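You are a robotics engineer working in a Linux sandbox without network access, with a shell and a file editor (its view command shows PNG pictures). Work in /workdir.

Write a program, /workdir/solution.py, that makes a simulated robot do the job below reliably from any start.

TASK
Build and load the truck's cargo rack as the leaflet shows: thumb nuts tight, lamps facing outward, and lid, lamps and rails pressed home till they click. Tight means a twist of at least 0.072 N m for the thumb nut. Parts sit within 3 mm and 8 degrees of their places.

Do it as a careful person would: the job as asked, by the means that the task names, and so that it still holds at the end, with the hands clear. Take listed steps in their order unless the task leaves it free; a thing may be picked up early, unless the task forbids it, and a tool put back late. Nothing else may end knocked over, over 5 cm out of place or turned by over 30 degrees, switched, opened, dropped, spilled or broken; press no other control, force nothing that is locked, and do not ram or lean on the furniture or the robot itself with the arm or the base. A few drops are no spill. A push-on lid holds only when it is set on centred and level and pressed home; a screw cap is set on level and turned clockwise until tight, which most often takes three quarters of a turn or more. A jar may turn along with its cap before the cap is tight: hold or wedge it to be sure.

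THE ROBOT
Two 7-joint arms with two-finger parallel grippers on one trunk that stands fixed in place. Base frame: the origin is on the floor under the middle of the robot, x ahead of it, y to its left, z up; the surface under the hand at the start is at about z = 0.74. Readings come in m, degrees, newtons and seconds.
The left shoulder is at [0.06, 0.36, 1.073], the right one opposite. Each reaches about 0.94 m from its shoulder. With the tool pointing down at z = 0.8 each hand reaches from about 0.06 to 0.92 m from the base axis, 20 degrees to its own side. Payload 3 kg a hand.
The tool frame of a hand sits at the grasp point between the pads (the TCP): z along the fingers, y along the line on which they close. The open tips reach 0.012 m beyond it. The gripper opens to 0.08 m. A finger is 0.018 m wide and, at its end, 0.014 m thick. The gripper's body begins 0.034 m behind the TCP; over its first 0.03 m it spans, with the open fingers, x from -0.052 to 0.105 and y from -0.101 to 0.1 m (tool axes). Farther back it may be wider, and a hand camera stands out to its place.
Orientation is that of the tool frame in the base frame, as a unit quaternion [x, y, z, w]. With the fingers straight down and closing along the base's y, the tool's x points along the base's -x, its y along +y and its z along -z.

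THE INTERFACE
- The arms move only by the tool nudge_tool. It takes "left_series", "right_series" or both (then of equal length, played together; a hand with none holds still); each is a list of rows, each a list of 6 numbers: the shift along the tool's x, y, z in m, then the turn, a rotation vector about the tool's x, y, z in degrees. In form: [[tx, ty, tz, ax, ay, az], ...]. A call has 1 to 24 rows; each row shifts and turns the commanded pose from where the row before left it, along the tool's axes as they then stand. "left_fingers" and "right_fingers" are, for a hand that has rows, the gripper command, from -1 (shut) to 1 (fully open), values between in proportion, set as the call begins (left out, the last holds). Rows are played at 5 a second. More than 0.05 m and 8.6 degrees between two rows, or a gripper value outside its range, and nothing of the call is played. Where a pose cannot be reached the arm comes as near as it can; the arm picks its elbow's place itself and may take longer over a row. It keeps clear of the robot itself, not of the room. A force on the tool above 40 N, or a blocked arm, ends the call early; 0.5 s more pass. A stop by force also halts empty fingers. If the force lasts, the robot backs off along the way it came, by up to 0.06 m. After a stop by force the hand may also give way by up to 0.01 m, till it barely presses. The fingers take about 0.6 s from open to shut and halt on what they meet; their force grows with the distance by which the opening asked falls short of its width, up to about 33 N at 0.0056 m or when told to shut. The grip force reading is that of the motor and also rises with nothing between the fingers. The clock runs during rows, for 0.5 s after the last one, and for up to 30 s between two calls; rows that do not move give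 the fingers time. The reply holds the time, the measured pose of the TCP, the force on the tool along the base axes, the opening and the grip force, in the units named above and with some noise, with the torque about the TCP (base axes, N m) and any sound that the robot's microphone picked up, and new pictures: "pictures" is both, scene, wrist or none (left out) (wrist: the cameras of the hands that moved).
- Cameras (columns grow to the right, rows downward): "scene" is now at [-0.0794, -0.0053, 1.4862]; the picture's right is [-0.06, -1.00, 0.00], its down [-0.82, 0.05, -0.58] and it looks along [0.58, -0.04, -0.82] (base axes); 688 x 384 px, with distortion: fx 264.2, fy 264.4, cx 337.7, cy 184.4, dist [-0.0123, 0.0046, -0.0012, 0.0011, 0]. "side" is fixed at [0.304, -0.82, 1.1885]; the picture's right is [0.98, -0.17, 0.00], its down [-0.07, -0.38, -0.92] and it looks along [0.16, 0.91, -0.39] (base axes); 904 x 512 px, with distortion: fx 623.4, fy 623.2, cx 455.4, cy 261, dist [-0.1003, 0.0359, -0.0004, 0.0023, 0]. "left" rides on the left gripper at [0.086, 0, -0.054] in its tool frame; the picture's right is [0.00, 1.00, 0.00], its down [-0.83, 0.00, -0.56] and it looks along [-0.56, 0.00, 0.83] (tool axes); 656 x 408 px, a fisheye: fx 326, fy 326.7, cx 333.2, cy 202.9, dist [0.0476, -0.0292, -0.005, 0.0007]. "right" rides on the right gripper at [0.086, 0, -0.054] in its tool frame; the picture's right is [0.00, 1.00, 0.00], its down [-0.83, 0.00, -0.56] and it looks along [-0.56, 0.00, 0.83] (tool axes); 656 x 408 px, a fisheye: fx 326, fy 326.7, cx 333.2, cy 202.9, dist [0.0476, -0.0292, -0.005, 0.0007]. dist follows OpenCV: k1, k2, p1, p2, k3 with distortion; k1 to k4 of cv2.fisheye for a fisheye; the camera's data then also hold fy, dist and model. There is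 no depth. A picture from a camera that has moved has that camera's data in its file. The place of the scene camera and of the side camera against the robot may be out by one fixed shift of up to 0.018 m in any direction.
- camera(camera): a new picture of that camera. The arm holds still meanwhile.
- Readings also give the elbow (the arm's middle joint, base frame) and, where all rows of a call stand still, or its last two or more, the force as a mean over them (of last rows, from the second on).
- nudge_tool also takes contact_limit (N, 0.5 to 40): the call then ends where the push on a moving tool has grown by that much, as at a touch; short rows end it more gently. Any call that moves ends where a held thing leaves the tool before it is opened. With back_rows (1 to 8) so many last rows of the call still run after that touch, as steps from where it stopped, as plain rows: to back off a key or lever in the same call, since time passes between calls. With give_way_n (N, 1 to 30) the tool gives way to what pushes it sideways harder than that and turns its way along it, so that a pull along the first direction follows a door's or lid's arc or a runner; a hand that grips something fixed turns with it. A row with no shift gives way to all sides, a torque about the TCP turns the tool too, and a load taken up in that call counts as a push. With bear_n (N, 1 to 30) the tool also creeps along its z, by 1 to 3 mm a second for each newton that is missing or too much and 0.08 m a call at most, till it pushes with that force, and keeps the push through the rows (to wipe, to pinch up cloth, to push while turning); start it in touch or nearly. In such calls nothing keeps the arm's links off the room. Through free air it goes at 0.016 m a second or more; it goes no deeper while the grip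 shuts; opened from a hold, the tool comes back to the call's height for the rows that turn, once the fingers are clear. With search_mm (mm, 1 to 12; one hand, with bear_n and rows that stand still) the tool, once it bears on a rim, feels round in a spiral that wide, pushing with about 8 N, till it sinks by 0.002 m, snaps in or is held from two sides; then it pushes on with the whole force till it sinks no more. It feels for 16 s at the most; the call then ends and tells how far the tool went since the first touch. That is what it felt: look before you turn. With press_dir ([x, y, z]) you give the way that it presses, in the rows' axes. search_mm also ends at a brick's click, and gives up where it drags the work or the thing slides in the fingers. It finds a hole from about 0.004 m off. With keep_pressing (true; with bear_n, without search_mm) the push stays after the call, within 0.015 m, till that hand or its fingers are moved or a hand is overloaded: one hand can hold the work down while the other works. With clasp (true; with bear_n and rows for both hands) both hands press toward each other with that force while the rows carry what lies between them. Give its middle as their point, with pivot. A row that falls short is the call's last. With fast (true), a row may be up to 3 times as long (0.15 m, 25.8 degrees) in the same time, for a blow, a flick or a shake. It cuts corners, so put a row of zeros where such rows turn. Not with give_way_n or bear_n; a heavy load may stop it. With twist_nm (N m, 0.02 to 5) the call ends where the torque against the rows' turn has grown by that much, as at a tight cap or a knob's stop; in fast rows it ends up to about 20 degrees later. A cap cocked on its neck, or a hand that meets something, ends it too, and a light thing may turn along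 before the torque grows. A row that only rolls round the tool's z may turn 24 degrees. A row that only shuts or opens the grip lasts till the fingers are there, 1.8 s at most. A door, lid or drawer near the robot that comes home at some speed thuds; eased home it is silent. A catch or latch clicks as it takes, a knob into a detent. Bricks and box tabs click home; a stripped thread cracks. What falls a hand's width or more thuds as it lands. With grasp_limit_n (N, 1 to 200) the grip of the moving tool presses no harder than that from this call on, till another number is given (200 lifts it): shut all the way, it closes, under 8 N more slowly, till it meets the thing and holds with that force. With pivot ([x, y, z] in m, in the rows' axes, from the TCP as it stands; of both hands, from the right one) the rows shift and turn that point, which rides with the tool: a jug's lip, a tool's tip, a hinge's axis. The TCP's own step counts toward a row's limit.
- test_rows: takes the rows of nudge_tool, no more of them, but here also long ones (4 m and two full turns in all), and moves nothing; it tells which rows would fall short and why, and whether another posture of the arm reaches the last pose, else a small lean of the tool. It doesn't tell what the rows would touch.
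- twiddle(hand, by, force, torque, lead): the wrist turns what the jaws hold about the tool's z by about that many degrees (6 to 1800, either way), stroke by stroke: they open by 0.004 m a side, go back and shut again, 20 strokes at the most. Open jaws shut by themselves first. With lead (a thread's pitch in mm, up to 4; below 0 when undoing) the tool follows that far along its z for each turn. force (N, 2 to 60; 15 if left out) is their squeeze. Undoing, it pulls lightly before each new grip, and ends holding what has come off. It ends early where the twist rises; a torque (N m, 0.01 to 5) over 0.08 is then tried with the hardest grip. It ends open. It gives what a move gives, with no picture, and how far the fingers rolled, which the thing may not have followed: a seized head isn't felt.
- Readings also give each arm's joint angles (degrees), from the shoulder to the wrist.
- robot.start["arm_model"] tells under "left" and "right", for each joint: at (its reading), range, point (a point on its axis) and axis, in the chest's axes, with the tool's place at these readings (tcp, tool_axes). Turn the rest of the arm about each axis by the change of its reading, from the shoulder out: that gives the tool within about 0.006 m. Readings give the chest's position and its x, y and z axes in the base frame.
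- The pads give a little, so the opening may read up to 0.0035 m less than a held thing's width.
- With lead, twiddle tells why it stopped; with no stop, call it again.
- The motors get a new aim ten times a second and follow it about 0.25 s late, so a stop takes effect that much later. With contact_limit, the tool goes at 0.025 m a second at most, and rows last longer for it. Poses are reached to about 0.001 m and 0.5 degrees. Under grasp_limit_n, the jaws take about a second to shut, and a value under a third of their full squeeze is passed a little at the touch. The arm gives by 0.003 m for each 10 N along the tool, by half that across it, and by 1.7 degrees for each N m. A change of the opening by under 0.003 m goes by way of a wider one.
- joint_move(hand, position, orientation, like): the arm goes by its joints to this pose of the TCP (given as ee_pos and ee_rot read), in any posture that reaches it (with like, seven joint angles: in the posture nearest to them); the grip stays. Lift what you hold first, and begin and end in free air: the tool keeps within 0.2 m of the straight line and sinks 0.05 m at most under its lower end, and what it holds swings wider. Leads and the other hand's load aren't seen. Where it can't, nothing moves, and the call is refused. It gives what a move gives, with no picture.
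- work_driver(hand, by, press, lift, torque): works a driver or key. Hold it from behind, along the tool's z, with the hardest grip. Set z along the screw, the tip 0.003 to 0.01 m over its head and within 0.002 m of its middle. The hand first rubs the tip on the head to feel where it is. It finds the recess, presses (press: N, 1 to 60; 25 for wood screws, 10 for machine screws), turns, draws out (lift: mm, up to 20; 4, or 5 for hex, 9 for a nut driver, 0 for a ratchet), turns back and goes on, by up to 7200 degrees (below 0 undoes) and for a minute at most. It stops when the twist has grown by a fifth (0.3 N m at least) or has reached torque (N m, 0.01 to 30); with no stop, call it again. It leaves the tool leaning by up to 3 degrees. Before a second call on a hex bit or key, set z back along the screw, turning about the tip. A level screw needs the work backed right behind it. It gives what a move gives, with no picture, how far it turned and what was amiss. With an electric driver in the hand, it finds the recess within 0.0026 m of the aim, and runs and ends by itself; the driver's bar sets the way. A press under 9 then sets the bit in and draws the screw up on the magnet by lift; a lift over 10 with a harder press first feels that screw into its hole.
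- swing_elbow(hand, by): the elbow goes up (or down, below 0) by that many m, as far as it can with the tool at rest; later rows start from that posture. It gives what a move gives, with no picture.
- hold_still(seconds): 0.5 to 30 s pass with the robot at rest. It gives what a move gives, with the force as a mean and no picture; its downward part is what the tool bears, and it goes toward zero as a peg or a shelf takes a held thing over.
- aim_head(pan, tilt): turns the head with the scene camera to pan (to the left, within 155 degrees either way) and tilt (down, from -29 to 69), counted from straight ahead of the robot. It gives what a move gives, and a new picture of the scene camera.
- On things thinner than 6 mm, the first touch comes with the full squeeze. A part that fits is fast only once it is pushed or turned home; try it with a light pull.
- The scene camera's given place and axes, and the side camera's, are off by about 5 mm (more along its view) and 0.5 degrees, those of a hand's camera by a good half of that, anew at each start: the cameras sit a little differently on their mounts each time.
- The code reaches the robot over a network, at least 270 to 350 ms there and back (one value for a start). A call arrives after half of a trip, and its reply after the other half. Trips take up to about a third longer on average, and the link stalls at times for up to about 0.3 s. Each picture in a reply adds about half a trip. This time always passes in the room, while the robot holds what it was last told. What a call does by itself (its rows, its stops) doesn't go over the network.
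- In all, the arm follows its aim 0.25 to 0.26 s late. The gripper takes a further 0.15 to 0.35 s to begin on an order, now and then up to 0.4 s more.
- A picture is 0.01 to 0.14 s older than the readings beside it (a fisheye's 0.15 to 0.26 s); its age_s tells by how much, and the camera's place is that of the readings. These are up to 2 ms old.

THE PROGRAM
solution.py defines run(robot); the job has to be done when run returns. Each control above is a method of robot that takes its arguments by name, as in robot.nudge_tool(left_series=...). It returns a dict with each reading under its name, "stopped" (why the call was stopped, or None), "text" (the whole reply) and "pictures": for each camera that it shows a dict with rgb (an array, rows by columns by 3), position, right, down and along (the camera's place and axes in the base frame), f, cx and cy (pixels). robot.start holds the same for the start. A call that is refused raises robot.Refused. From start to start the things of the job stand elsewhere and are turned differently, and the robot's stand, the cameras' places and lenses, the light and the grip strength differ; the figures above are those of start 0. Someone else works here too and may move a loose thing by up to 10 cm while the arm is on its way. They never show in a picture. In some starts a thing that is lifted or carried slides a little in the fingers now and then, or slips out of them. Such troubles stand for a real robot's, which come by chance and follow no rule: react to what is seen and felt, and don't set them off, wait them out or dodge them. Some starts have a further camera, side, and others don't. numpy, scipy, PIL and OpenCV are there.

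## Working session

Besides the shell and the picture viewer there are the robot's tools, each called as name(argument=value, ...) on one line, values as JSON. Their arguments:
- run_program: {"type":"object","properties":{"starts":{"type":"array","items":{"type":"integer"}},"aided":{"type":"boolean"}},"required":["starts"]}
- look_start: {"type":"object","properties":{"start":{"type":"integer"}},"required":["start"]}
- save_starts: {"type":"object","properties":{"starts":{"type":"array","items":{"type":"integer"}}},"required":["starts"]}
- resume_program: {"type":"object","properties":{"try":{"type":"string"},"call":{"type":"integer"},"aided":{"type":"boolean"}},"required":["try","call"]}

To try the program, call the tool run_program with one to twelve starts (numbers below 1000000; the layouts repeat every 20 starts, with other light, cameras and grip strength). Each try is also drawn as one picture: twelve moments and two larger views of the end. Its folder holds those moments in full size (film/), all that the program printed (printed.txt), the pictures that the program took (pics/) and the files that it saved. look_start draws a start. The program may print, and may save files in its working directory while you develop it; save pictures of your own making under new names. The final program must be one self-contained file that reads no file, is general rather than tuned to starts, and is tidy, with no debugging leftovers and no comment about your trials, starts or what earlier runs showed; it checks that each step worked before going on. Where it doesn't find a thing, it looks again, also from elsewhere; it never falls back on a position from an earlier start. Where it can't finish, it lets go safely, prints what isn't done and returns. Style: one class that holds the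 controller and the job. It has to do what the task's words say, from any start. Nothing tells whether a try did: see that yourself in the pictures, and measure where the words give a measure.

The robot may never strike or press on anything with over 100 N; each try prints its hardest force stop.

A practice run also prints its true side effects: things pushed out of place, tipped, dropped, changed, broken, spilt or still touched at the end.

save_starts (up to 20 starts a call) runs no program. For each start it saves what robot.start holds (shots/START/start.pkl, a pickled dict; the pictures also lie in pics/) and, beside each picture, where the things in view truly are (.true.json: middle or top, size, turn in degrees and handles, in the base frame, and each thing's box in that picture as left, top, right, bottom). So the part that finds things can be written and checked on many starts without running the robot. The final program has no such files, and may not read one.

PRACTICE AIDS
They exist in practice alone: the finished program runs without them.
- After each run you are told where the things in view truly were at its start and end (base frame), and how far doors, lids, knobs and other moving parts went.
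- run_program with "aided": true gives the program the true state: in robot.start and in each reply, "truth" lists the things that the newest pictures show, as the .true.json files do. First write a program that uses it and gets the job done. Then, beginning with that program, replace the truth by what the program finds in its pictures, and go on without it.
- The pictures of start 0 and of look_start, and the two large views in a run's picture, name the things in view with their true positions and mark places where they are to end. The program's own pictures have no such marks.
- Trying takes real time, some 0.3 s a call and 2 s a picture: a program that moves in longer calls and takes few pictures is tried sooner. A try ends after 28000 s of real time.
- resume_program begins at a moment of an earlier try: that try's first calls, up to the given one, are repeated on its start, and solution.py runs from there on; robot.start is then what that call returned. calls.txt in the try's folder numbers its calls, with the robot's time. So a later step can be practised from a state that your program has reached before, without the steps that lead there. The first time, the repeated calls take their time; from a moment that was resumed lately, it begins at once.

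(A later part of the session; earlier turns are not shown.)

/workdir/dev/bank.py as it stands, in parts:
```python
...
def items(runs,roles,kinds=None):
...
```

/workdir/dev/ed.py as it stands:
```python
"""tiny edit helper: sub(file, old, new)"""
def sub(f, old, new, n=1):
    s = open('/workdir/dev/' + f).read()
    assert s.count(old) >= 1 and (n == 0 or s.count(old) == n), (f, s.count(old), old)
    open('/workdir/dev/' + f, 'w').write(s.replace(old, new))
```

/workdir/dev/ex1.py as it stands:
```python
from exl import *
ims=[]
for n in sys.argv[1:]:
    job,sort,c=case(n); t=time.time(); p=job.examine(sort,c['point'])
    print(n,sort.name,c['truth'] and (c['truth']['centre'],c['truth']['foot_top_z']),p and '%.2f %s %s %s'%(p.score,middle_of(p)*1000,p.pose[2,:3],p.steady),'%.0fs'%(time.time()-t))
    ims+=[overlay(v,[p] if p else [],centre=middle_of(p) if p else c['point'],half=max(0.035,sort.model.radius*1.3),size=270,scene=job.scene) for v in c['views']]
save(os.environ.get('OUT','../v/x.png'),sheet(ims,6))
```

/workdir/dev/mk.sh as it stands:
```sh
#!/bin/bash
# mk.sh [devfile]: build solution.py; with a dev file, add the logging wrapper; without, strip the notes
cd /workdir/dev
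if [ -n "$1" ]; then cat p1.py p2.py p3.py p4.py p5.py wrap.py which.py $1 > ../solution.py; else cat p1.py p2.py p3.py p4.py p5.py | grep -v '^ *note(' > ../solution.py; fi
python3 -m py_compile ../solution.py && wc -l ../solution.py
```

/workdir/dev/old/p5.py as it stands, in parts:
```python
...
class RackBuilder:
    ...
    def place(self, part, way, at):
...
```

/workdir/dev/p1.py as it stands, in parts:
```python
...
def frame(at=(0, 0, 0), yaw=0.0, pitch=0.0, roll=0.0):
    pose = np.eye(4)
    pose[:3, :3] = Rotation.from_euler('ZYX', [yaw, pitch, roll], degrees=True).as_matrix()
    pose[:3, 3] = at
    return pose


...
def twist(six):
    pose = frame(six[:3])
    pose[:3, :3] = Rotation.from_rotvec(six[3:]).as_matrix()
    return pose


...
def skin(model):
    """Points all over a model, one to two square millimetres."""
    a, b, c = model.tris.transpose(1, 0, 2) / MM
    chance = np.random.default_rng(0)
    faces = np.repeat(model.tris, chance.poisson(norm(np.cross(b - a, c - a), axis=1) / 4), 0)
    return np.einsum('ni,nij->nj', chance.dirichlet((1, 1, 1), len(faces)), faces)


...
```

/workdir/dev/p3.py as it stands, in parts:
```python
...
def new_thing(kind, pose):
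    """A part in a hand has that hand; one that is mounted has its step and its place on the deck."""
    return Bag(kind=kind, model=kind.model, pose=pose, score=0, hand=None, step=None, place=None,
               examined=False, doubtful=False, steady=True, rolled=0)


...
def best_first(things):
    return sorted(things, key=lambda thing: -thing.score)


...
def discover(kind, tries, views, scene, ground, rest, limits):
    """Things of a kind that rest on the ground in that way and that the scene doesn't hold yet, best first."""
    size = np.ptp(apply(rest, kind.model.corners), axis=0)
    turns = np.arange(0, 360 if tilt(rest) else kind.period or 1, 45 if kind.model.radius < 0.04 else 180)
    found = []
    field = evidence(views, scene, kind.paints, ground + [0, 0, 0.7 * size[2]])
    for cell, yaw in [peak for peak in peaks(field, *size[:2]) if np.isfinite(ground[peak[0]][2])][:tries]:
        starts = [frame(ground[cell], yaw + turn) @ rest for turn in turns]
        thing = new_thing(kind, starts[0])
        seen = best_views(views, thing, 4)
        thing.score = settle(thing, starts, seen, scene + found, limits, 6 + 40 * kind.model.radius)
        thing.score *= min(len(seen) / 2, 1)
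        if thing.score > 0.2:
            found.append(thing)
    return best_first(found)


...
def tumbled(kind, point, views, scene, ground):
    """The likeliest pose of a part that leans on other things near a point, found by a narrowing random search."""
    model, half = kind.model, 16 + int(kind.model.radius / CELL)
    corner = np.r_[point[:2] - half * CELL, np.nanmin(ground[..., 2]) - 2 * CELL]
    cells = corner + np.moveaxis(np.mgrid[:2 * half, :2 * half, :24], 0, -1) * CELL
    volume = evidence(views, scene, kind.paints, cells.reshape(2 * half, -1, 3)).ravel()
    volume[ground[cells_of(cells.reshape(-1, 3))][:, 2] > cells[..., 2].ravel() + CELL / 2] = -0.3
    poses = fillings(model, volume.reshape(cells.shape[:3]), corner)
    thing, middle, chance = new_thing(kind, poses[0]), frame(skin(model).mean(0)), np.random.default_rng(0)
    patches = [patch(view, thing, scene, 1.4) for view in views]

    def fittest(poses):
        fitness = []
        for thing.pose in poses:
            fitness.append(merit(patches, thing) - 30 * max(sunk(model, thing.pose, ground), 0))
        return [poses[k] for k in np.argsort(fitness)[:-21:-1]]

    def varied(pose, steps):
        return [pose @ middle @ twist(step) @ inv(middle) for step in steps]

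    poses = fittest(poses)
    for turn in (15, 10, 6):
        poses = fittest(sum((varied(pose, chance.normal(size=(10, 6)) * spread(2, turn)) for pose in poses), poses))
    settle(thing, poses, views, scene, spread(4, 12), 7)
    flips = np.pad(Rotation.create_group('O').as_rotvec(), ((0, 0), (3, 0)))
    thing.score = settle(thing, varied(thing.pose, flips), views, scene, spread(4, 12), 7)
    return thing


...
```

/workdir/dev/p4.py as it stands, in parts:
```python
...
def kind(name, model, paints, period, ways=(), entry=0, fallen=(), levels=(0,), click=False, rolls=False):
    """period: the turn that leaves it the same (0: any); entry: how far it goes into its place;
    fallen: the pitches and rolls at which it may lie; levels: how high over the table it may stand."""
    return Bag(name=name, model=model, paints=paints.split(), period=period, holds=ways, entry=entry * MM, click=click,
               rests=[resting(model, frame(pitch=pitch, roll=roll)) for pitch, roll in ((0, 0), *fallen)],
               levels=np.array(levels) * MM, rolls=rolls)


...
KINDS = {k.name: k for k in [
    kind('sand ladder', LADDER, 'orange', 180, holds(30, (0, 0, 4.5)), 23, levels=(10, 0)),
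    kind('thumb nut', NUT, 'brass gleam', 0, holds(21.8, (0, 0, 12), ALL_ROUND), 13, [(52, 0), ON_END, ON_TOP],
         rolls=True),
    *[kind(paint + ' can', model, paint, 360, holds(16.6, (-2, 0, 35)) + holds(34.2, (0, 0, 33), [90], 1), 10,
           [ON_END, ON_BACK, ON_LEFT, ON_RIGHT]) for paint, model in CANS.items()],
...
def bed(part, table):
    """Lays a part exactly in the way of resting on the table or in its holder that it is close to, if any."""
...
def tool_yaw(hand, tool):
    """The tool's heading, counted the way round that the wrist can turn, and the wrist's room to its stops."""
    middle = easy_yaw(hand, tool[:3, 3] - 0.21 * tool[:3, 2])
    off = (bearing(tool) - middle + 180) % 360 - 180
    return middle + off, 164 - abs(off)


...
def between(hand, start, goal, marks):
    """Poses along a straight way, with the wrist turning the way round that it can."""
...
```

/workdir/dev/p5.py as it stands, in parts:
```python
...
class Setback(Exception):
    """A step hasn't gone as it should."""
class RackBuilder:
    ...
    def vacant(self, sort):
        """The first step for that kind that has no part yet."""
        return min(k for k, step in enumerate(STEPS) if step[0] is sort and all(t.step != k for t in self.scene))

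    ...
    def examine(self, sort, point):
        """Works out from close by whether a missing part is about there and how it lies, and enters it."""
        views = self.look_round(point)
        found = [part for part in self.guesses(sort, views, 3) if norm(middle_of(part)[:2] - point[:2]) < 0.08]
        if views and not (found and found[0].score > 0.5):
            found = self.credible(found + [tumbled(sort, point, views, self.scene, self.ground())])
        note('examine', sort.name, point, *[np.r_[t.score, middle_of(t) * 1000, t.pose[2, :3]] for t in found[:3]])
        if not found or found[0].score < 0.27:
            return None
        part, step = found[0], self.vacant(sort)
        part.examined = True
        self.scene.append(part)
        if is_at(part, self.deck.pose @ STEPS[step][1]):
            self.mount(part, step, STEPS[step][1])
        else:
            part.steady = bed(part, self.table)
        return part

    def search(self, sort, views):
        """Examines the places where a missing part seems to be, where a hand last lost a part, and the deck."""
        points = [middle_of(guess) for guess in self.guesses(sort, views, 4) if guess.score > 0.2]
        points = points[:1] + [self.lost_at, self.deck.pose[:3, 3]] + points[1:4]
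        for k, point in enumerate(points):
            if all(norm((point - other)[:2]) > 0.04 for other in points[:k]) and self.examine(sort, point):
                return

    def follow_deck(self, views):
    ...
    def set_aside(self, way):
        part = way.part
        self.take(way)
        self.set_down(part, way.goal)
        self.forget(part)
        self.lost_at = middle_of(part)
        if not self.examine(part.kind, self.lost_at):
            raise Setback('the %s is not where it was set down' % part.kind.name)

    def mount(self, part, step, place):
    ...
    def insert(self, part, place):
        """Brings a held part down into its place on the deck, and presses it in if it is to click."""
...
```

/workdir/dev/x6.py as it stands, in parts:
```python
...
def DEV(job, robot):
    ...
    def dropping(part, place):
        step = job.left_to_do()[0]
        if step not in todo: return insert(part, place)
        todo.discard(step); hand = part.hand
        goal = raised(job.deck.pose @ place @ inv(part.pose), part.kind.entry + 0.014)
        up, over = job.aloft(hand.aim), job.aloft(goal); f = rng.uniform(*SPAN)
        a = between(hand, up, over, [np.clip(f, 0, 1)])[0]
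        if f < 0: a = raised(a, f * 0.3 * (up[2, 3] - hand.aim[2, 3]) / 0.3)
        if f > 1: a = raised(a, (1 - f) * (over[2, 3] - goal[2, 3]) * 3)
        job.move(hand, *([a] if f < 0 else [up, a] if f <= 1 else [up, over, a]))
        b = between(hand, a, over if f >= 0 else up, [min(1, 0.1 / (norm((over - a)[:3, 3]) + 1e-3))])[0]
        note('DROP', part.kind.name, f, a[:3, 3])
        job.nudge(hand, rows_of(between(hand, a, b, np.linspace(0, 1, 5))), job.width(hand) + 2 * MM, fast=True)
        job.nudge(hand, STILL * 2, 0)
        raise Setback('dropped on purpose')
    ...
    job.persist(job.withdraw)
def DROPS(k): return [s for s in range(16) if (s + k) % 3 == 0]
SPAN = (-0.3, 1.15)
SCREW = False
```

View /workdir/v/x.png

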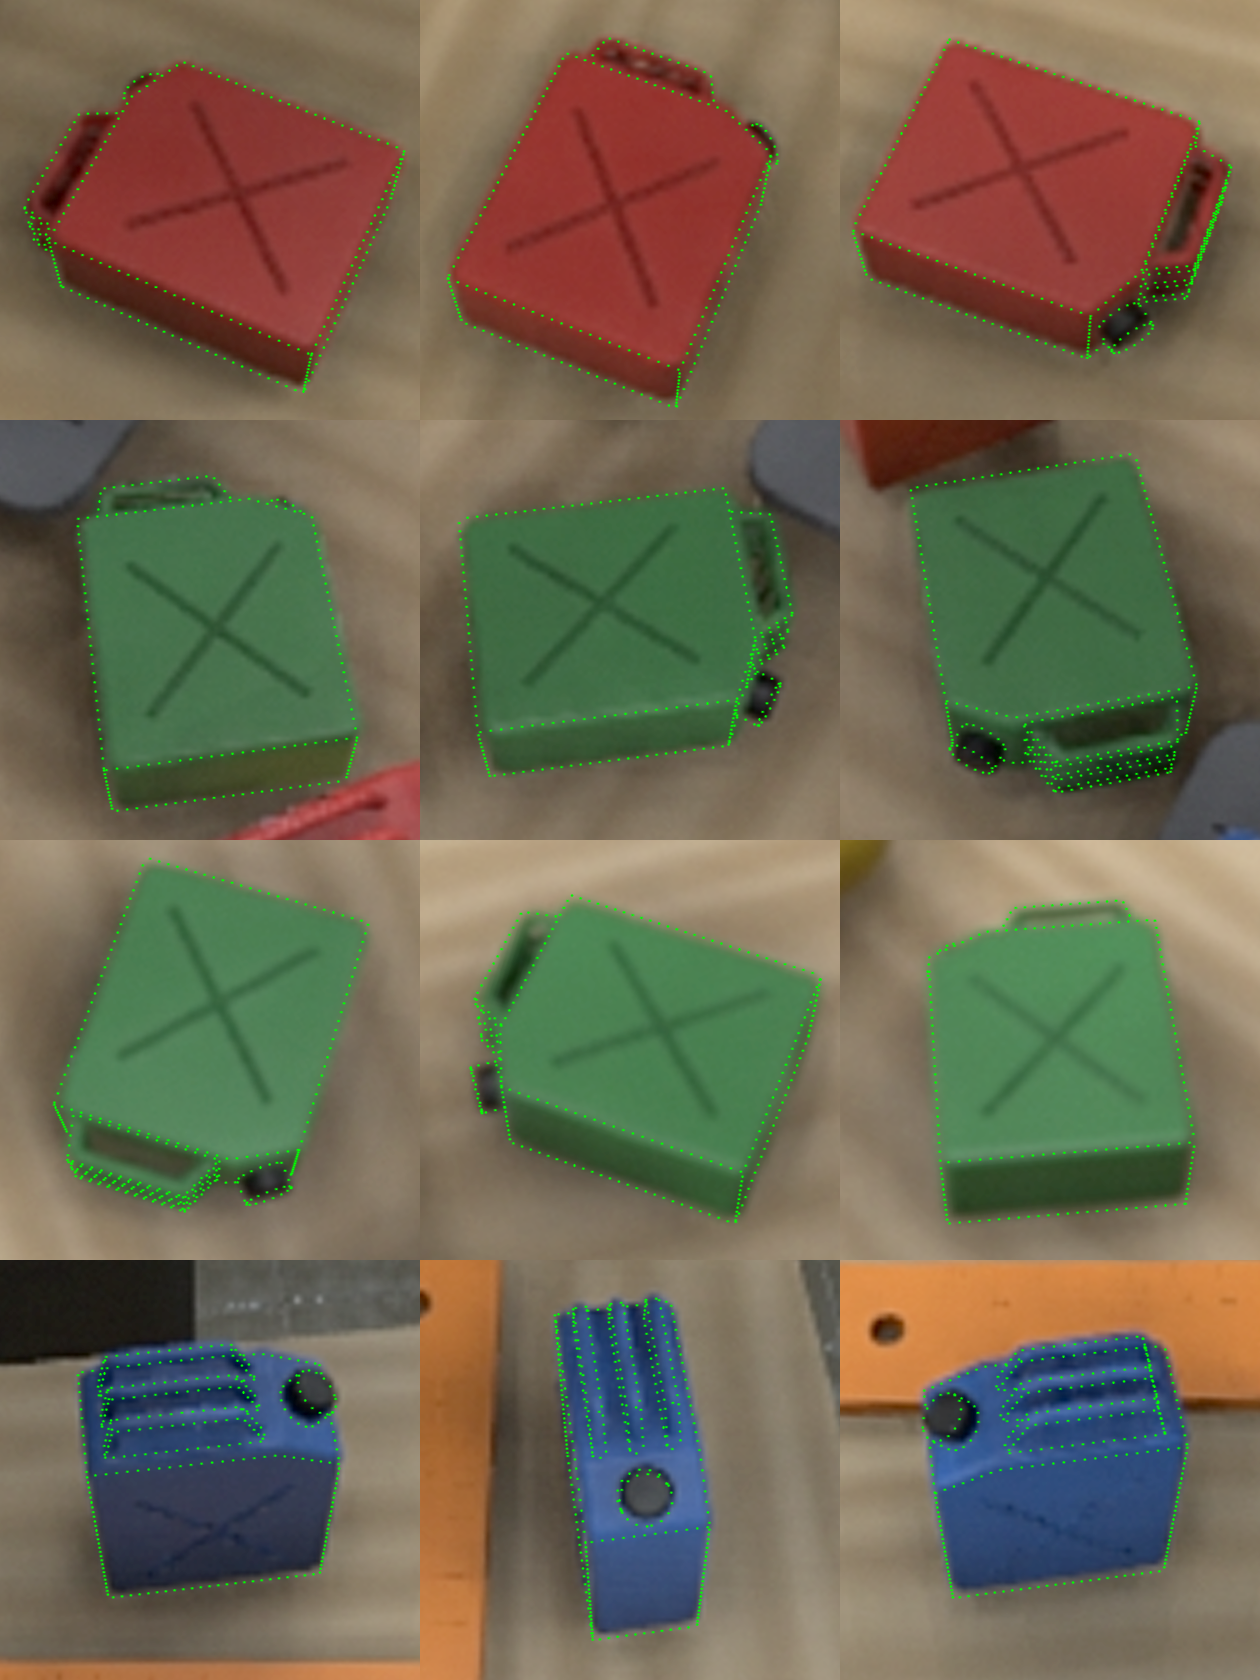

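```bash
cd /workdir/dev; export OMP_NUM_THREADS=1 OPENBLAS_NUM_THREADS=1; python3 - <<'E'
from ed import sub
sub('p3.py',"""    thing, middle, chance = new_thing(kind, poses[0]), frame(skin(model).mean(0)), np.random.default_rng(0)
""","""    centre = frame(np.average(model.tris.sum(1) / 4, 0, np.linalg.det(model.tris)))
    thing, chance = new_thing(kind, poses[0]), np.random.default_rng(0)
""")
sub('p3.py',"pose @ middle @ twist(step) @ inv(middle) for","pose @ centre @ twist(step) @ inv(centre) for")
E
python3 - <<'E'
import sys; sys.path.insert(0,'/workdir/dev')
from dv import *
for k,s in KINDS.items(): m=s.model; print(k,np.average(m.tris.sum(1) / 4, 0, np.linalg.det(m.tris))*1000,np.linalg.det(m.tris).sum()/6*1e9)
E
time python3 ex1.py 017_start21_146 017_start23_215 017_start48_097 017_start21_175
```

```text
sand ladder [0.   0.   2.51] 15567.136212463518
thumb nut [-0.   -0.    9.57] 4596.831813999263
blue can [-0.23  0.   20.33] 22975.720217271915
green can [-0.23  0.   20.33] 22975.720217271915
red can [-0.23  0.   20.33] 22975.720217271915
cool box [-0.   -0.   12.33] 14169.178000000007
lid [-0.    0.    8.74] 22730.146499999995
gas bottle [ 0.   -0.   19.55] 19090.70890002585
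extinguisher [-0.01 -0.   19.06] 5611.161613099932
rail [ 0.   -0.   26.82] 12485.255139333865
lamp [ 0.34 -0.   21.49] 4852.005086703427
tool chest [-0.    0.   10.88] 20532.75199999998
017_start21_146 red can ([0.394, 0.131, 0.758], [0.74, 0.776]) 0.44 [393.86 130.82 757.65] [-0.   -0.91  0.42] False 20s
017_start23_215 green can ([0.423, 0.129, 0.767], [0.754, 0.78]) 0.37 [421.99 129.49 765.52] [0.04 0.98 0.18] False 25s
017_start48_097 green can ([0.437, 0.096, 0.771], [0.763, 0.78]) 0.39 [437.08  95.51 771.06] [ 0.01 -1.   -0.01] False 22s
017_start21_175 red can ([0.536, 0.271, 0.758], [0.74, 0.775]) 0.60 [537.09 271.23 757.36] [-1.  0.  0.] True 6s
real	1m13.895s
user	1m12.226s
sys	0m1.482s
```

```bash
cd /workdir/dev; export OMP_NUM_THREADS=1 OPENBLAS_NUM_THREADS=1; python3 - <<'E'
from ed import sub
sub('p5.py','''        """Works out from close by whether a missing part is about there and how it lies, and enters it."""
''','''        """Works out from close by whether a missing part is about there, and how it lies; best first."""
''')
sub('p5.py','''        if not found or found[0].score < 0.27:
            return None
        part, step = found[0], self.vacant(sort)
        part.examined = True
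''','''        return [part for part in found if part.score > 0.27]

    def enter(self, part):
        """Takes a part that has been examined into the scene: as mounted if it has come to sit in its place."""
        step = self.vacant(part.kind)
        part.examined = True
''')
sub('p5.py','''            part.steady = bed(part, self.table)
        return part
''','''            part.steady = bed(part, self.table)
''')
sub('p5.py','''        for k, point in enumerate(points):
            if all(norm((point - other)[:2]) > 0.04 for other in points[:k]) and self.examine(sort, point):
                return
''','''        found = []
        for k, point in enumerate(points):
            if all(part.score < 0.36 for part in found) and all(norm((point - p)[:2]) > 0.04 for p in points[:k]):
                found += self.examine(sort, point)
        if found:
            self.enter(best_first(found)[0])
''')
sub('p5.py','''        if not self.examine(part.kind, self.lost_at):
            raise Setback('the %s is not where it was set down' % part.kind.name)
''','''        found = self.examine(part.kind, self.lost_at)
        if not found:
            raise Setback('the %s is not where it was set down' % part.kind.name)
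        self.enter(found[0])
''')
sub('ex1.py',"p=job.examine(sort,c['point'])","p=(job.examine(sort,c['point'])+[None])[0]; p and job.enter(p)")
sub('x6.py',"""        b = between(hand, a, over if f >= 0 else up, [min(1, 0.1 / (norm((over - a)[:3, 3]) + 1e-3))])[0]
""","""        to = over if f >= 0 else up
        b = between(hand, a, to, [min(1, 0.1 / (norm((to - a)[:3, 3]) + 1e-3), 50 / (abs(tool_yaw(hand, a)[0] - tool_yaw(hand, to)[0]) + 1))])[0]
""")
sub('x6.py',"range(16) if (s + k) % 3 == 0]","range(18) if (s + k) % 4 == 0]")
sub('x6.py',"SPAN = (-0.3, 1.15)","SPAN = (-0.4, 0.9)")
E
grep -n "def among" -A6 p3.py | head -8; ./mk.sh x6.py
```

```text
20:def among(things):
21-    """The cells that lie well inside the outline round these things, and so are sure to be on the table."""
22-    points = np.concatenate([apply(thing.pose, thing.model.corners) for thing in things])
23-    hull = cv2.convexHull(np.stack(cells_of(points)[::-1], 1).astype(np.int32))
24-    return ndimage.binary_erosion(cv2.fillConvexPoly(np.zeros(TABLE.shape[:2], np.uint8), hull, 1), iterations=7)
25-
26-
1829 ../solution.py
```

run_program(starts=[60,61,62,67,69,71,72,78], aided=true)

```text
start 60: the program ran to its end; ended at 1100 s after 357 calls; force stops 0; side effects: none; picture: runs/020_start60/film.png
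truly, at the start (base frame, m): cargo rack deck middle [0.434, 0.036, 0.762], turned -91.0 degrees; sand ladder middle [0.343, 0.259, 0.752], turned -105.0 degrees; sand ladder middle [0.403, 0.243, 0.752], turned -105.0 degrees; red jerry can middle [0.497, 0.267, 0.764], turned 2.0 degrees; green jerry can middle [0.475, 0.199, 0.764], turned -18.0 degrees; blue jerry can middle [0.281, 0.058, 0.764], turned 45.0 degrees; model cool box middle [0.356, -0.293, 0.755], turned -180.0 degrees; model gas bottle middle [0.375, -0.207, 0.763], turned -154.0 degrees; model fire extinguisher middle [0.426, -0.194, 0.763], turned 55.0 degrees; model tool chest middle [0.627, -0.202, 0.751], turned -88.0 degrees; thumb nut middle [0.673, 0.268, 0.748], turned -54.0 degrees; thumb nut middle [0.557, 0.202, 0.748], turned -164.0 degrees; cool box lid middle [0.303, -0.107, 0.747], turned 70.0 degrees; model spot lamp middle [0.318, -0.215, 0.757], turned 44.0 degrees; model spot lamp middle [0.281, -0.008, 0.757], turned -33.0 degrees; model spot lamp middle [0.4, -0.152, 0.757], turned 2.0 degrees
truly, at the end (base frame, m): cargo rack deck middle [0.432, 0.038, 0.762], turned -91.0 degrees; sand ladder middle [0.464, 0.051, 0.769], turned -91.0 degrees; sand ladder middle [0.464, 0.051, 0.764], turned -91.0 degrees; red jerry can middle [0.395, 0.134, 0.778], turned -90.0 degrees; green jerry can middle [0.433, 0.134, 0.778], turned -90.0 degrees; blue jerry can middle [0.471, 0.134, 0.778], turned -91.0 degrees; model cool box middle [0.401, 0.071, 0.769], turned -91.0 degrees; model gas bottle middle [0.398, 0.008, 0.777], turned -131.0 degrees; model fire extinguisher middle [0.397, -0.033, 0.777], turned -91.0 degrees; model tool chest middle [0.458, -0.033, 0.765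], turned -91.0 degrees; thumb nut middle [0.465, 0.087, 0.785], turned -84.0 degrees; thumb nut middle [0.464, 0.015, 0.785], turned 136.0 degrees; cool box lid middle [0.401, 0.071, 0.786], turned 89.0 degrees; model spot lamp middle [0.379, -0.071, 0.771], turned -91.0 degrees; model spot lamp middle [0.447, -0.072, 0.771], turned -91.0 degrees; model spot lamp middle [0.481, -0.073, 0.771], turned -92.0 degrees
Setback: dropped on purpose.
Setback: dropped on purpose.
Setback: dropped on purpose.
Setback: dropped on purpose.

start 61: the program ran to its end; ended at 2057 s after 514 calls; force stops 0; side effects: none; picture: runs/020_start61/film.png
truly, at the start (base frame, m): cargo rack deck middle [0.453, -0.006, 0.762], turned -92.0 degrees; sand ladder middle [0.287, 0.235, 0.752], turned -97.0 degrees; sand ladder middle [0.348, 0.227, 0.752], turned -97.0 degrees; red jerry can middle [0.533, 0.178, 0.764], turned -171.0 degrees; green jerry can middle [0.611, 0.148, 0.764], turned 92.0 degrees; blue jerry can middle [0.326, 0.108, 0.764], turned 13.0 degrees; model cool box middle [0.328, -0.199, 0.755], turned -85.0 degrees; model gas bottle middle [0.399, -0.228, 0.763], turned -64.0 degrees; model fire extinguisher middle [0.581, -0.179, 0.763], turned 28.0 degrees; model tool chest middle [0.315, -0.117, 0.751], turned -133.0 degrees; thumb nut middle [0.338, -0.059, 0.748], turned -143.0 degrees; thumb nut middle [0.539, 0.274, 0.748], turned 6.0 degrees; cool box lid middle [0.454, -0.284, 0.747], turned -94.0 degrees; model spot lamp middle [0.408, -0.167, 0.757], turned 15.0 degrees; model spot lamp middle [0.551, -0.299, 0.757], turned 140.0 degrees; model spot lamp middle [0.595, -0.121, 0.757], turned 42.0 degrees
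truly, at the end (base frame, m): cargo rack deck middle [0.454, 0.002, 0.762], turned -93.0 degrees; sand ladder middle [0.488, 0.014, 0.769], turned -93.0 degrees; sand ladder middle [0.488, 0.014, 0.764], turned -93.0 degrees; red jerry can middle [0.421, 0.099, 0.778], turned -93.0 degrees; green jerry can middle [0.459, 0.098, 0.778], turned -93.0 degrees; blue jerry can middle [0.497, 0.096, 0.778], turned -93.0 degrees; model cool box middle [0.424, 0.035, 0.769], turned -93.0 degrees; model gas bottle middle [0.42, -0.027, 0.777], turned -149.0 degrees; model fire extinguisher middle [0.418, -0.069, 0.777], turned -94.0 degrees; model tool chest middle [0.479, -0.07, 0.765], turned -93.0 degrees; thumb nut middle [0.49, 0.051, 0.785], turned -92.0 degrees; thumb nut middle [0.486, -0.021, 0.785], turned 55.0 degrees; cool box lid middle [0.424, 0.035, 0.786], turned -93.0 degrees; model spot lamp middle [0.398, -0.105, 0.771], turned -93.0 degrees; model spot lamp middle [0.432, -0.106, 0.771], turned -92.0 degrees; model spot lamp middle [0.081, -0.224, 0.053], turned 25.0 degrees
Setback: the thumb nut has moved.
Setback: dropped on purpose.
Setback: dropped on purpose.
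Setback: dropped on purpose.
Setback: the hand met something short of the lamp.
Setback: the hand met something short of the lamp.
Setback: the hand met something short of the lamp.
Setback: the hand met something short of the lamp.
Setback: the hand met something short of the lamp.
Setback: the hand met something short of the lamp.
Setback: the hand met something short of the lamp.
Setback: dropped on purpose.
Setback: the hand met something short of the lamp.

start 62: the program ran to its end; ended at 1082 s after 342 calls; force stops 0; side effects: none; picture: runs/020_start62/film.png
truly, at the start (base frame, m): cargo rack deck middle [0.599, 0.032, 0.762], turned -89.0 degrees; sand ladder middle [0.575, 0.236, 0.752], turned -85.0 degrees; sand ladder middle [0.636, 0.242, 0.752], turned -85.0 degrees; red jerry can middle [0.464, 0.089, 0.764], turned 81.0 degrees; green jerry can middle [0.542, 0.325, 0.764], turned 7.0 degrees; blue jerry can middle [0.481, 0.019, 0.764], turned 139.0 degrees; model cool box middle [0.497, -0.187, 0.755], turned -100.0 degrees; model gas bottle middle [0.497, -0.292, 0.763], turned -9.0 degrees; model fire extinguisher middle [0.738, -0.193, 0.763], turned -167.0 degrees; model tool chest middle [0.787, -0.256, 0.751], turned -11.0 degrees; thumb nut middle [0.509, 0.203, 0.748], turned 42.0 degrees; thumb nut middle [0.733, 0.258, 0.748], turned 77.0 degrees; cool box lid middle [0.47, -0.058, 0.747], turned -145.0 degrees; model spot lamp middle [0.43, 0.012, 0.757], turned -157.0 degrees; model spot lamp middle [0.753, -0.102, 0.757], turned -77.0 degrees; model spot lamp middle [0.736, -0.29, 0.757], turned 117.0 degrees
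truly, at the end (base frame, m): cargo rack deck middle [0.597, 0.033, 0.762], turned -89.0 degrees; sand ladder middle [0.629, 0.048, 0.764], turned -89.0 degrees; sand ladder middle [0.629, 0.048, 0.769], turned -89.0 degrees; red jerry can middle [0.557, 0.128, 0.778], turned -89.0 degrees; green jerry can middle [0.595, 0.129, 0.778], turned -90.0 degrees; blue jerry can middle [0.633, 0.13, 0.778], turned -90.0 degrees; model cool box middle [0.565, 0.064, 0.769], turned -89.0 degrees; model gas bottle middle [0.564, 0.002, 0.777], turned 38.0 degrees; model fire extinguisher middle [0.565, -0.04, 0.777], turned -89.0 degrees; model tool chest middle [0.626, -0.037, 0.765], turned -89.0 degrees; thumb nut middle [0.629, 0.083, 0.785], turned 73.0 degrees; thumb nut middle [0.63, 0.011, 0.785], turned 12.0 degrees; cool box lid middle [0.565, 0.064, 0.786], turned -89.0 degrees; model spot lamp middle [0.581, -0.077, 0.771], turned -89.0 degrees; model spot lamp middle [0.649, -0.076, 0.771], turned -89.0 degrees; model spot lamp middle [0.615, -0.076, 0.771], turned -89.0 degrees
Setback: dropped on purpose.
Setback: dropped on purpose.
Setback: dropped on purpose.
Setback: dropped on purpose.

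start 67: the program ran to its end; ended at 2406 s after 672 calls; force stops 0; side effects: none; picture: runs/020_start67/film.png
truly, at the start (base frame, m): cargo rack deck middle [0.588, 0.047, 0.762], turned -89.0 degrees; sand ladder middle [0.482, 0.29, 0.752], turned -100.0 degrees; sand ladder middle [0.543, 0.279, 0.752], turned -100.0 degrees; red jerry can middle [0.721, 0.224, 0.764], turned -56.0 degrees; green jerry can middle [0.551, 0.381, 0.764], turned 24.0 degrees; blue jerry can middle [0.793, 0.371, 0.764], turned -7.0 degrees; model cool box middle [0.45, 0.11, 0.755], turned -37.0 degrees; model gas bottle middle [0.699, -0.233, 0.763], turned 75.0 degrees; model fire extinguisher middle [0.472, -0.078, 0.763], turned 52.0 degrees; model tool chest middle [0.753, -0.107, 0.751], turned 73.0 degrees; thumb nut middle [0.635, 0.258, 0.748], turned 44.0 degrees; thumb nut middle [0.478, 0.2, 0.748], turned -158.0 degrees; cool box lid middle [0.51, -0.142, 0.747], turned -89.0 degrees; model spot lamp middle [0.416, -0.06, 0.757], turned -137.0 degrees; model spot lamp middle [0.621, -0.279, 0.757], turned 148.0 degrees; model spot lamp middle [0.743, -0.159, 0.757], turned 118.0 degrees
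truly, at the end (base frame, m): cargo rack deck middle [0.586, 0.048, 0.762], turned -89.0 degrees; sand ladder middle [0.619, 0.063, 0.769], turned -89.0 degrees; sand ladder middle [0.619, 0.062, 0.764], turned -89.0 degrees; red jerry can middle [0.546, 0.144, 0.778], turned -90.0 degrees; green jerry can middle [0.584, 0.143, 0.778], turned -90.0 degrees; blue jerry can middle [0.622, 0.145, 0.778], turned -89.0 degrees; model cool box middle [0.554, 0.08, 0.769], turned -89.0 degrees; model gas bottle middle [0.553, 0.018, 0.777], turned 121.0 degrees; model fire extinguisher middle [0.554, -0.025, 0.777], turned -91.0 degrees; model tool chest middle [0.615, -0.021, 0.765], turned 92.0 degrees; thumb nut middle [0.618, 0.098, 0.785], turned 46.0 degrees; thumb nut middle [0.62, 0.027, 0.785], turned 167.0 degrees; cool box lid middle [0.554, 0.08, 0.786], turned -89.0 degrees; model spot lamp middle [0.537, -0.063, 0.771], turned -89.0 degrees; model spot lamp middle [0.639, -0.061, 0.771], turned -88.0 degrees; model spot lamp middle [0.605, -0.061, 0.771], turned -89.0 degrees
Setback: dropped on purpose.
Setback: dropped on purpose.
Setback: stopped in row 12 (left hand): the held thing left the tool; the commanded pose is now the measured one.
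Setback: the fingers did not get the green can.
Setback: the hand met something short of the green can.
Setback: the hand met something short of the green can.
Setback: dropped on purpose.
Setback: dropped on purpose.
Setback: dropped on purpose.
Setback: the hand met something short of the rail.
Setback: the hand met something short of the rail.
Setback: the hand met something short of the rail.
Setback: the hand met something short of the rail.
Setback: the hand met something short of the rail.

start 69: the program ran to its end; ended at 3245 s after 741 calls; force stops 0; side effects: cr gas on the floor; picture: runs/020_start69/film.png
truly, at the start (base frame, m): cargo rack deck middle [0.49, -0.089, 0.762], turned -90.0 degrees; sand ladder middle [0.411, 0.107, 0.752], turned -90.0 degrees; sand ladder middle [0.473, 0.107, 0.752], turned -90.0 degrees; red jerry can middle [0.415, -0.247, 0.764], turned -66.0 degrees; green jerry can middle [0.598, 0.084, 0.764], turned 10.0 degrees; blue jerry can middle [0.66, 0.113, 0.764], turned 12.0 degrees; model cool box middle [0.472, -0.364, 0.755], turned -12.0 degrees; model gas bottle middle [0.332, -0.183, 0.763], turned 100.0 degrees; model fire extinguisher middle [0.346, -0.23, 0.763], turned -54.0 degrees; model tool chest middle [0.554, -0.372, 0.751], turned 34.0 degrees; thumb nut middle [0.568, 0.225, 0.748], turned -140.0 degrees; thumb nut middle [0.521, 0.106, 0.748], turned -8.0 degrees; cool box lid middle [0.663, -0.282, 0.747], turned 79.0 degrees; model spot lamp middle [0.367, 0.049, 0.757], turned 85.0 degrees; model spot lamp middle [0.321, -0.008, 0.757], turned 6.0 degrees; model spot lamp middle [0.333, -0.333, 0.757], turned -38.0 degrees
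truly, at the end (base frame, m): cargo rack deck middle [0.489, -0.088, 0.762], turned -90.0 degrees; sand ladder middle [0.521, -0.074, 0.764], turned -90.0 degrees; sand ladder middle [0.522, -0.075, 0.769], turned -90.0 degrees; red jerry can middle [0.451, 0.007, 0.778], turned -90.0 degrees; green jerry can middle [0.489, 0.007, 0.778], turned -90.0 degrees; blue jerry can middle [0.527, 0.008, 0.778], turned -90.0 degrees; model cool box middle [0.457, -0.057, 0.769], turned 90.0 degrees; model gas bottle middle [-0.031, -0.463, 0.012], turned 124.0 degrees; model fire extinguisher middle [0.456, -0.16, 0.777], turned -88.0 degrees; model tool chest middle [0.517, -0.159, 0.765], turned -90.0 degrees; thumb nut middle [0.46, -0.44, 0.748], turned 59.0 degrees; thumb nut middle [0.521, 0.106, 0.748], turned -8.0 degrees; cool box lid middle [0.457, -0.057, 0.786], turned 90.0 degrees; model spot lamp middle [0.505, -0.198, 0.771], turned -90.0 degrees; model spot lamp middle [0.539, -0.198, 0.771], turned -90.0 degrees; model spot lamp middle [0.437, -0.197, 0.771], turned -89.0 degrees
Setback: dropped on purpose.
Setback: stopped in row 7 (left hand): the held thing left the tool; the commanded pose is now the measured one.
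Setback: the hand fell short of its goal.
Setback: the hand fell short of its goal.
Setback: the hand fell short of its goal.
Setback: the hand fell short of its goal.
Setback: the hand fell short of its goal.
Setback: the hand fell short of its goal.
Setback: the hand fell short of its goal.
Setback: the hand fell short of its goal.
Setback: the hand fell short of its goal.
Setback: the hand fell short of its goal.
Setback: no hand can take the thumb nut as it lies.
Setback: the hand fell short of its goal.
Setback: the hand fell short of its goal.
Setback: the hand fell short of its goal.
Setback: the hand fell short of its goal.
Setback: the hand fell short of its goal.
Setback: the hand fell short of its goal.
Setback: the hand fell short of its goal.
Setback: the hand fell short of its goal.
Setback: the hand fell short of its goal.
Setback: the hand fell short of its goal.
Setback: the hand fell short of its goal.
Setback: dropped on purpose.
Setback: dropped on purpose.
Setback: the fingers did not get the gas bottle.
Setback: no gas bottle is in sight.
Setback: no gas bottle is in sight.
Setback: no gas bottle is in sight.
Setback: no gas bottle is in sight.
Setback: no gas bottle is in sight.
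Setback: dropped on purpose.
Setback: the hand met something short of the lamp.
Setback: the hand met something short of the lamp.
Setback: the hand met something short of the lamp.
Setback: the hand met something short of the lamp.
Setback: the hand met something short of the lamp.
Setback: the hand met something short of the lamp.

start 71: the program ran to its end; ended at 1383 s after 410 calls; force stops 0; side effects: none; picture: runs/020_start71/film.png
truly, at the start (base frame, m): cargo rack deck middle [0.545, 0.024, 0.762], turned -88.0 degrees; sand ladder middle [0.424, 0.27, 0.752], turned -94.0 degrees; sand ladder middle [0.486, 0.265, 0.752], turned -94.0 degrees; red jerry can middle [0.651, 0.196, 0.764], turned -167.0 degrees; green jerry can middle [0.589, 0.194, 0.764], turned -73.0 degrees; blue jerry can middle [0.79, 0.159, 0.764], turned 19.0 degrees; model cool box middle [0.473, -0.162, 0.755], turned -92.0 degrees; model gas bottle middle [0.407, -0.059, 0.763], turned -101.0 degrees; model fire extinguisher middle [0.424, -0.108, 0.763], turned -43.0 degrees; model tool chest middle [0.548, -0.323, 0.751], turned 38.0 degrees; thumb nut middle [0.781, 0.215, 0.748], turned 1.0 degrees; thumb nut middle [0.408, 0.059, 0.748], turned 108.0 degrees; cool box lid middle [0.495, -0.247, 0.747], turned 21.0 degrees; model spot lamp middle [0.717, -0.234, 0.757], turned -108.0 degrees; model spot lamp middle [0.531, -0.172, 0.757], turned 72.0 degrees; model spot lamp middle [0.373, -0.202, 0.757], turned -165.0 degrees
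truly, at the end (base frame, m): cargo rack deck middle [0.543, 0.025, 0.762], turned -88.0 degrees; sand ladder middle [0.576, 0.04, 0.764], turned -88.0 degrees; sand ladder middle [0.575, 0.04, 0.769], turned -88.0 degrees; red jerry can middle [0.502, 0.119, 0.778], turned -88.0 degrees; green jerry can middle [0.54, 0.12, 0.778], turned -88.0 degrees; blue jerry can middle [0.577, 0.122, 0.778], turned -88.0 degrees; model cool box middle [0.511, 0.055, 0.769], turned -88.0 degrees; model gas bottle middle [0.511, -0.007, 0.777], turned 169.0 degrees; model fire extinguisher middle [0.513, -0.049, 0.777], turned -88.0 degrees; model tool chest middle [0.574, -0.045, 0.765], turned -88.0 degrees; thumb nut middle [0.577, 0.004, 0.785], turned -110.0 degrees; thumb nut middle [0.575, 0.076, 0.785], turned 112.0 degrees; cool box lid middle [0.511, 0.055, 0.786], turned 92.0 degrees; model spot lamp middle [0.598, -0.083, 0.771], turned -88.0 degrees; model spot lamp middle [0.53, -0.085, 0.771], turned -89.0 degrees; model spot lamp middle [0.496, -0.087, 0.771], turned -87.0 degrees
Setback: dropped on purpose.
Setback: stopped in row 7 (left hand): the held thing left the tool; the commanded pose is now the measured one.
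Setback: dropped on purpose.
Setback: dropped on purpose.
Setback: dropped on purpose.

start 72: the program ran to its end; ended at 1604 s after 466 calls; force stops 0; side effects: none; picture: runs/020_start72/film.png
truly, at the start (base frame, m): cargo rack deck middle [0.583, 0.026, 0.762], turned -93.0 degrees; sand ladder middle [0.469, 0.225, 0.752], turned -92.0 degrees; sand ladder middle [0.531, 0.223, 0.752], turned -92.0 degrees; red jerry can middle [0.735, 0.159, 0.764], turned -118.0 degrees; green jerry can middle [0.508, 0.313, 0.764], turned 156.0 degrees; blue jerry can middle [0.671, 0.254, 0.764], turned 24.0 degrees; model cool box middle [0.454, 0.089, 0.755], turned -117.0 degrees; model gas bottle middle [0.795, -0.22, 0.763], turned 99.0 degrees; model fire extinguisher middle [0.458, -0.195, 0.763], turned -177.0 degrees; model tool chest middle [0.439, -0.147, 0.751], turned 121.0 degrees; thumb nut middle [0.47, -0.031, 0.748], turned 94.0 degrees; thumb nut middle [0.61, 0.185, 0.748], turned 168.0 degrees; cool box lid middle [0.444, -0.266, 0.747], turned -172.0 degrees; model spot lamp middle [0.717, -0.2, 0.757], turned -35.0 degrees; model spot lamp middle [0.522, -0.166, 0.757], turned -10.0 degrees; model spot lamp middle [0.539, -0.207, 0.757], turned 179.0 degrees
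truly, at the end (base frame, m): cargo rack deck middle [0.579, 0.026, 0.762], turned -94.0 degrees; sand ladder middle [0.613, 0.038, 0.764], turned -94.0 degrees; sand ladder middle [0.612, 0.038, 0.769], turned -94.0 degrees; red jerry can middle [0.547, 0.124, 0.778], turned -95.0 degrees; green jerry can middle [0.585, 0.121, 0.778], turned -94.0 degrees; blue jerry can middle [0.623, 0.119, 0.778], turned -94.0 degrees; model cool box middle [0.55, 0.059, 0.769], turned -94.0 degrees; model gas bottle middle [0.544, -0.003, 0.777], turned 115.0 degrees; model fire extinguisher middle [0.541, -0.045, 0.777], turned -93.0 degrees; model tool chest middle [0.602, -0.046, 0.765], turned -93.0 degrees; thumb nut middle [0.61, 0.002, 0.785], turned 102.0 degrees; thumb nut middle [0.619, 0.37, 0.751], turned -55.0 degrees; cool box lid middle [0.55, 0.059, 0.786], turned -93.0 degrees; model spot lamp middle [0.622, -0.087, 0.771], turned -94.0 degrees; model spot lamp middle [0.588, -0.085, 0.771], turned -94.0 degrees; model spot lamp middle [0.555, -0.082, 0.771], turned -94.0 degrees
Setback: dropped on purpose.
Setback: the hand met something short of the thumb nut.
Setback: the hand met something short of the thumb nut.
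Setback: the hand met something short of the thumb nut.
Setback: the hand met something short of the thumb nut.
Setback: the hand met something short of the thumb nut.
Setback: the hand met something short of the thumb nut.
Setback: the fingers did not get the thumb nut.
Setback: dropped on purpose.
Setback: dropped on purpose.
Setback: dropped on purpose.

start 78: the program ran to its end; ended at 1712 s after 510 calls; force stops 0; side effects: none; picture: runs/020_start78/film.png
truly, at the start (base frame, m): cargo rack deck middle [0.537, -0.045, 0.762], turned -90.0 degrees; sand ladder middle [0.497, 0.165, 0.752], turned -86.0 degrees; sand ladder middle [0.559, 0.17, 0.752], turned -86.0 degrees; red jerry can middle [0.426, 0.152, 0.764], turned 162.0 degrees; green jerry can middle [0.706, 0.166, 0.764], turned -143.0 degrees; blue jerry can middle [0.433, 0.305, 0.764], turned -163.0 degrees; model cool box middle [0.496, -0.299, 0.755], turned -169.0 degrees; model gas bottle middle [0.415, -0.303, 0.763], turned 77.0 degrees; model fire extinguisher middle [0.394, -0.068, 0.763], turned -82.0 degrees; model tool chest middle [0.694, -0.35, 0.751], turned -85.0 degrees; thumb nut middle [0.388, 0.038, 0.748], turned -100.0 degrees; thumb nut middle [0.686, 0.106, 0.748], turned -32.0 degrees; cool box lid middle [0.457, -0.23, 0.747], turned 37.0 degrees; model spot lamp middle [0.71, -0.201, 0.757], turned 94.0 degrees; model spot lamp middle [0.391, -0.248, 0.757], turned -138.0 degrees; model spot lamp middle [0.532, -0.228, 0.757], turned -51.0 degrees
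truly, at the end (base frame, m): cargo rack deck middle [0.533, -0.047, 0.762], turned -90.0 degrees; sand ladder middle [0.566, -0.033, 0.764], turned -90.0 degrees; sand ladder middle [0.566, -0.033, 0.769], turned -90.0 degrees; red jerry can middle [0.495, 0.049, 0.778], turned -91.0 degrees; green jerry can middle [0.533, 0.049, 0.778], turned -91.0 degrees; blue jerry can middle [0.571, 0.049, 0.778], turned -90.0 degrees; model cool box middle [0.502, -0.015, 0.769], turned -91.0 degrees; model gas bottle middle [0.5, -0.076, 0.777], turned -34.0 degrees; model fire extinguisher middle [0.499, -0.119, 0.777], turned -90.0 degrees; model tool chest middle [0.56, -0.117, 0.765], turned 90.0 degrees; thumb nut middle [0.566, 0.003, 0.785], turned -95.0 degrees; thumb nut middle [0.566, -0.069, 0.785], turned 60.0 degrees; cool box lid middle [0.502, -0.015, 0.786], turned 90.0 degrees; model spot lamp middle [0.549, -0.156, 0.771], turned -90.0 degrees; model spot lamp middle [0.481, -0.156, 0.771], turned -91.0 degrees; model spot lamp middle [0.583, -0.157, 0.771], turned -91.0 degrees
Setback: dropped on purpose.
Setback: dropped on purpose.
Setback: the tool chest has moved.
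Setback: the tool chest has moved.
Setback: dropped on purpose.
Setback: dropped on purpose.
Setback: the hand met something short of the lamp.
```

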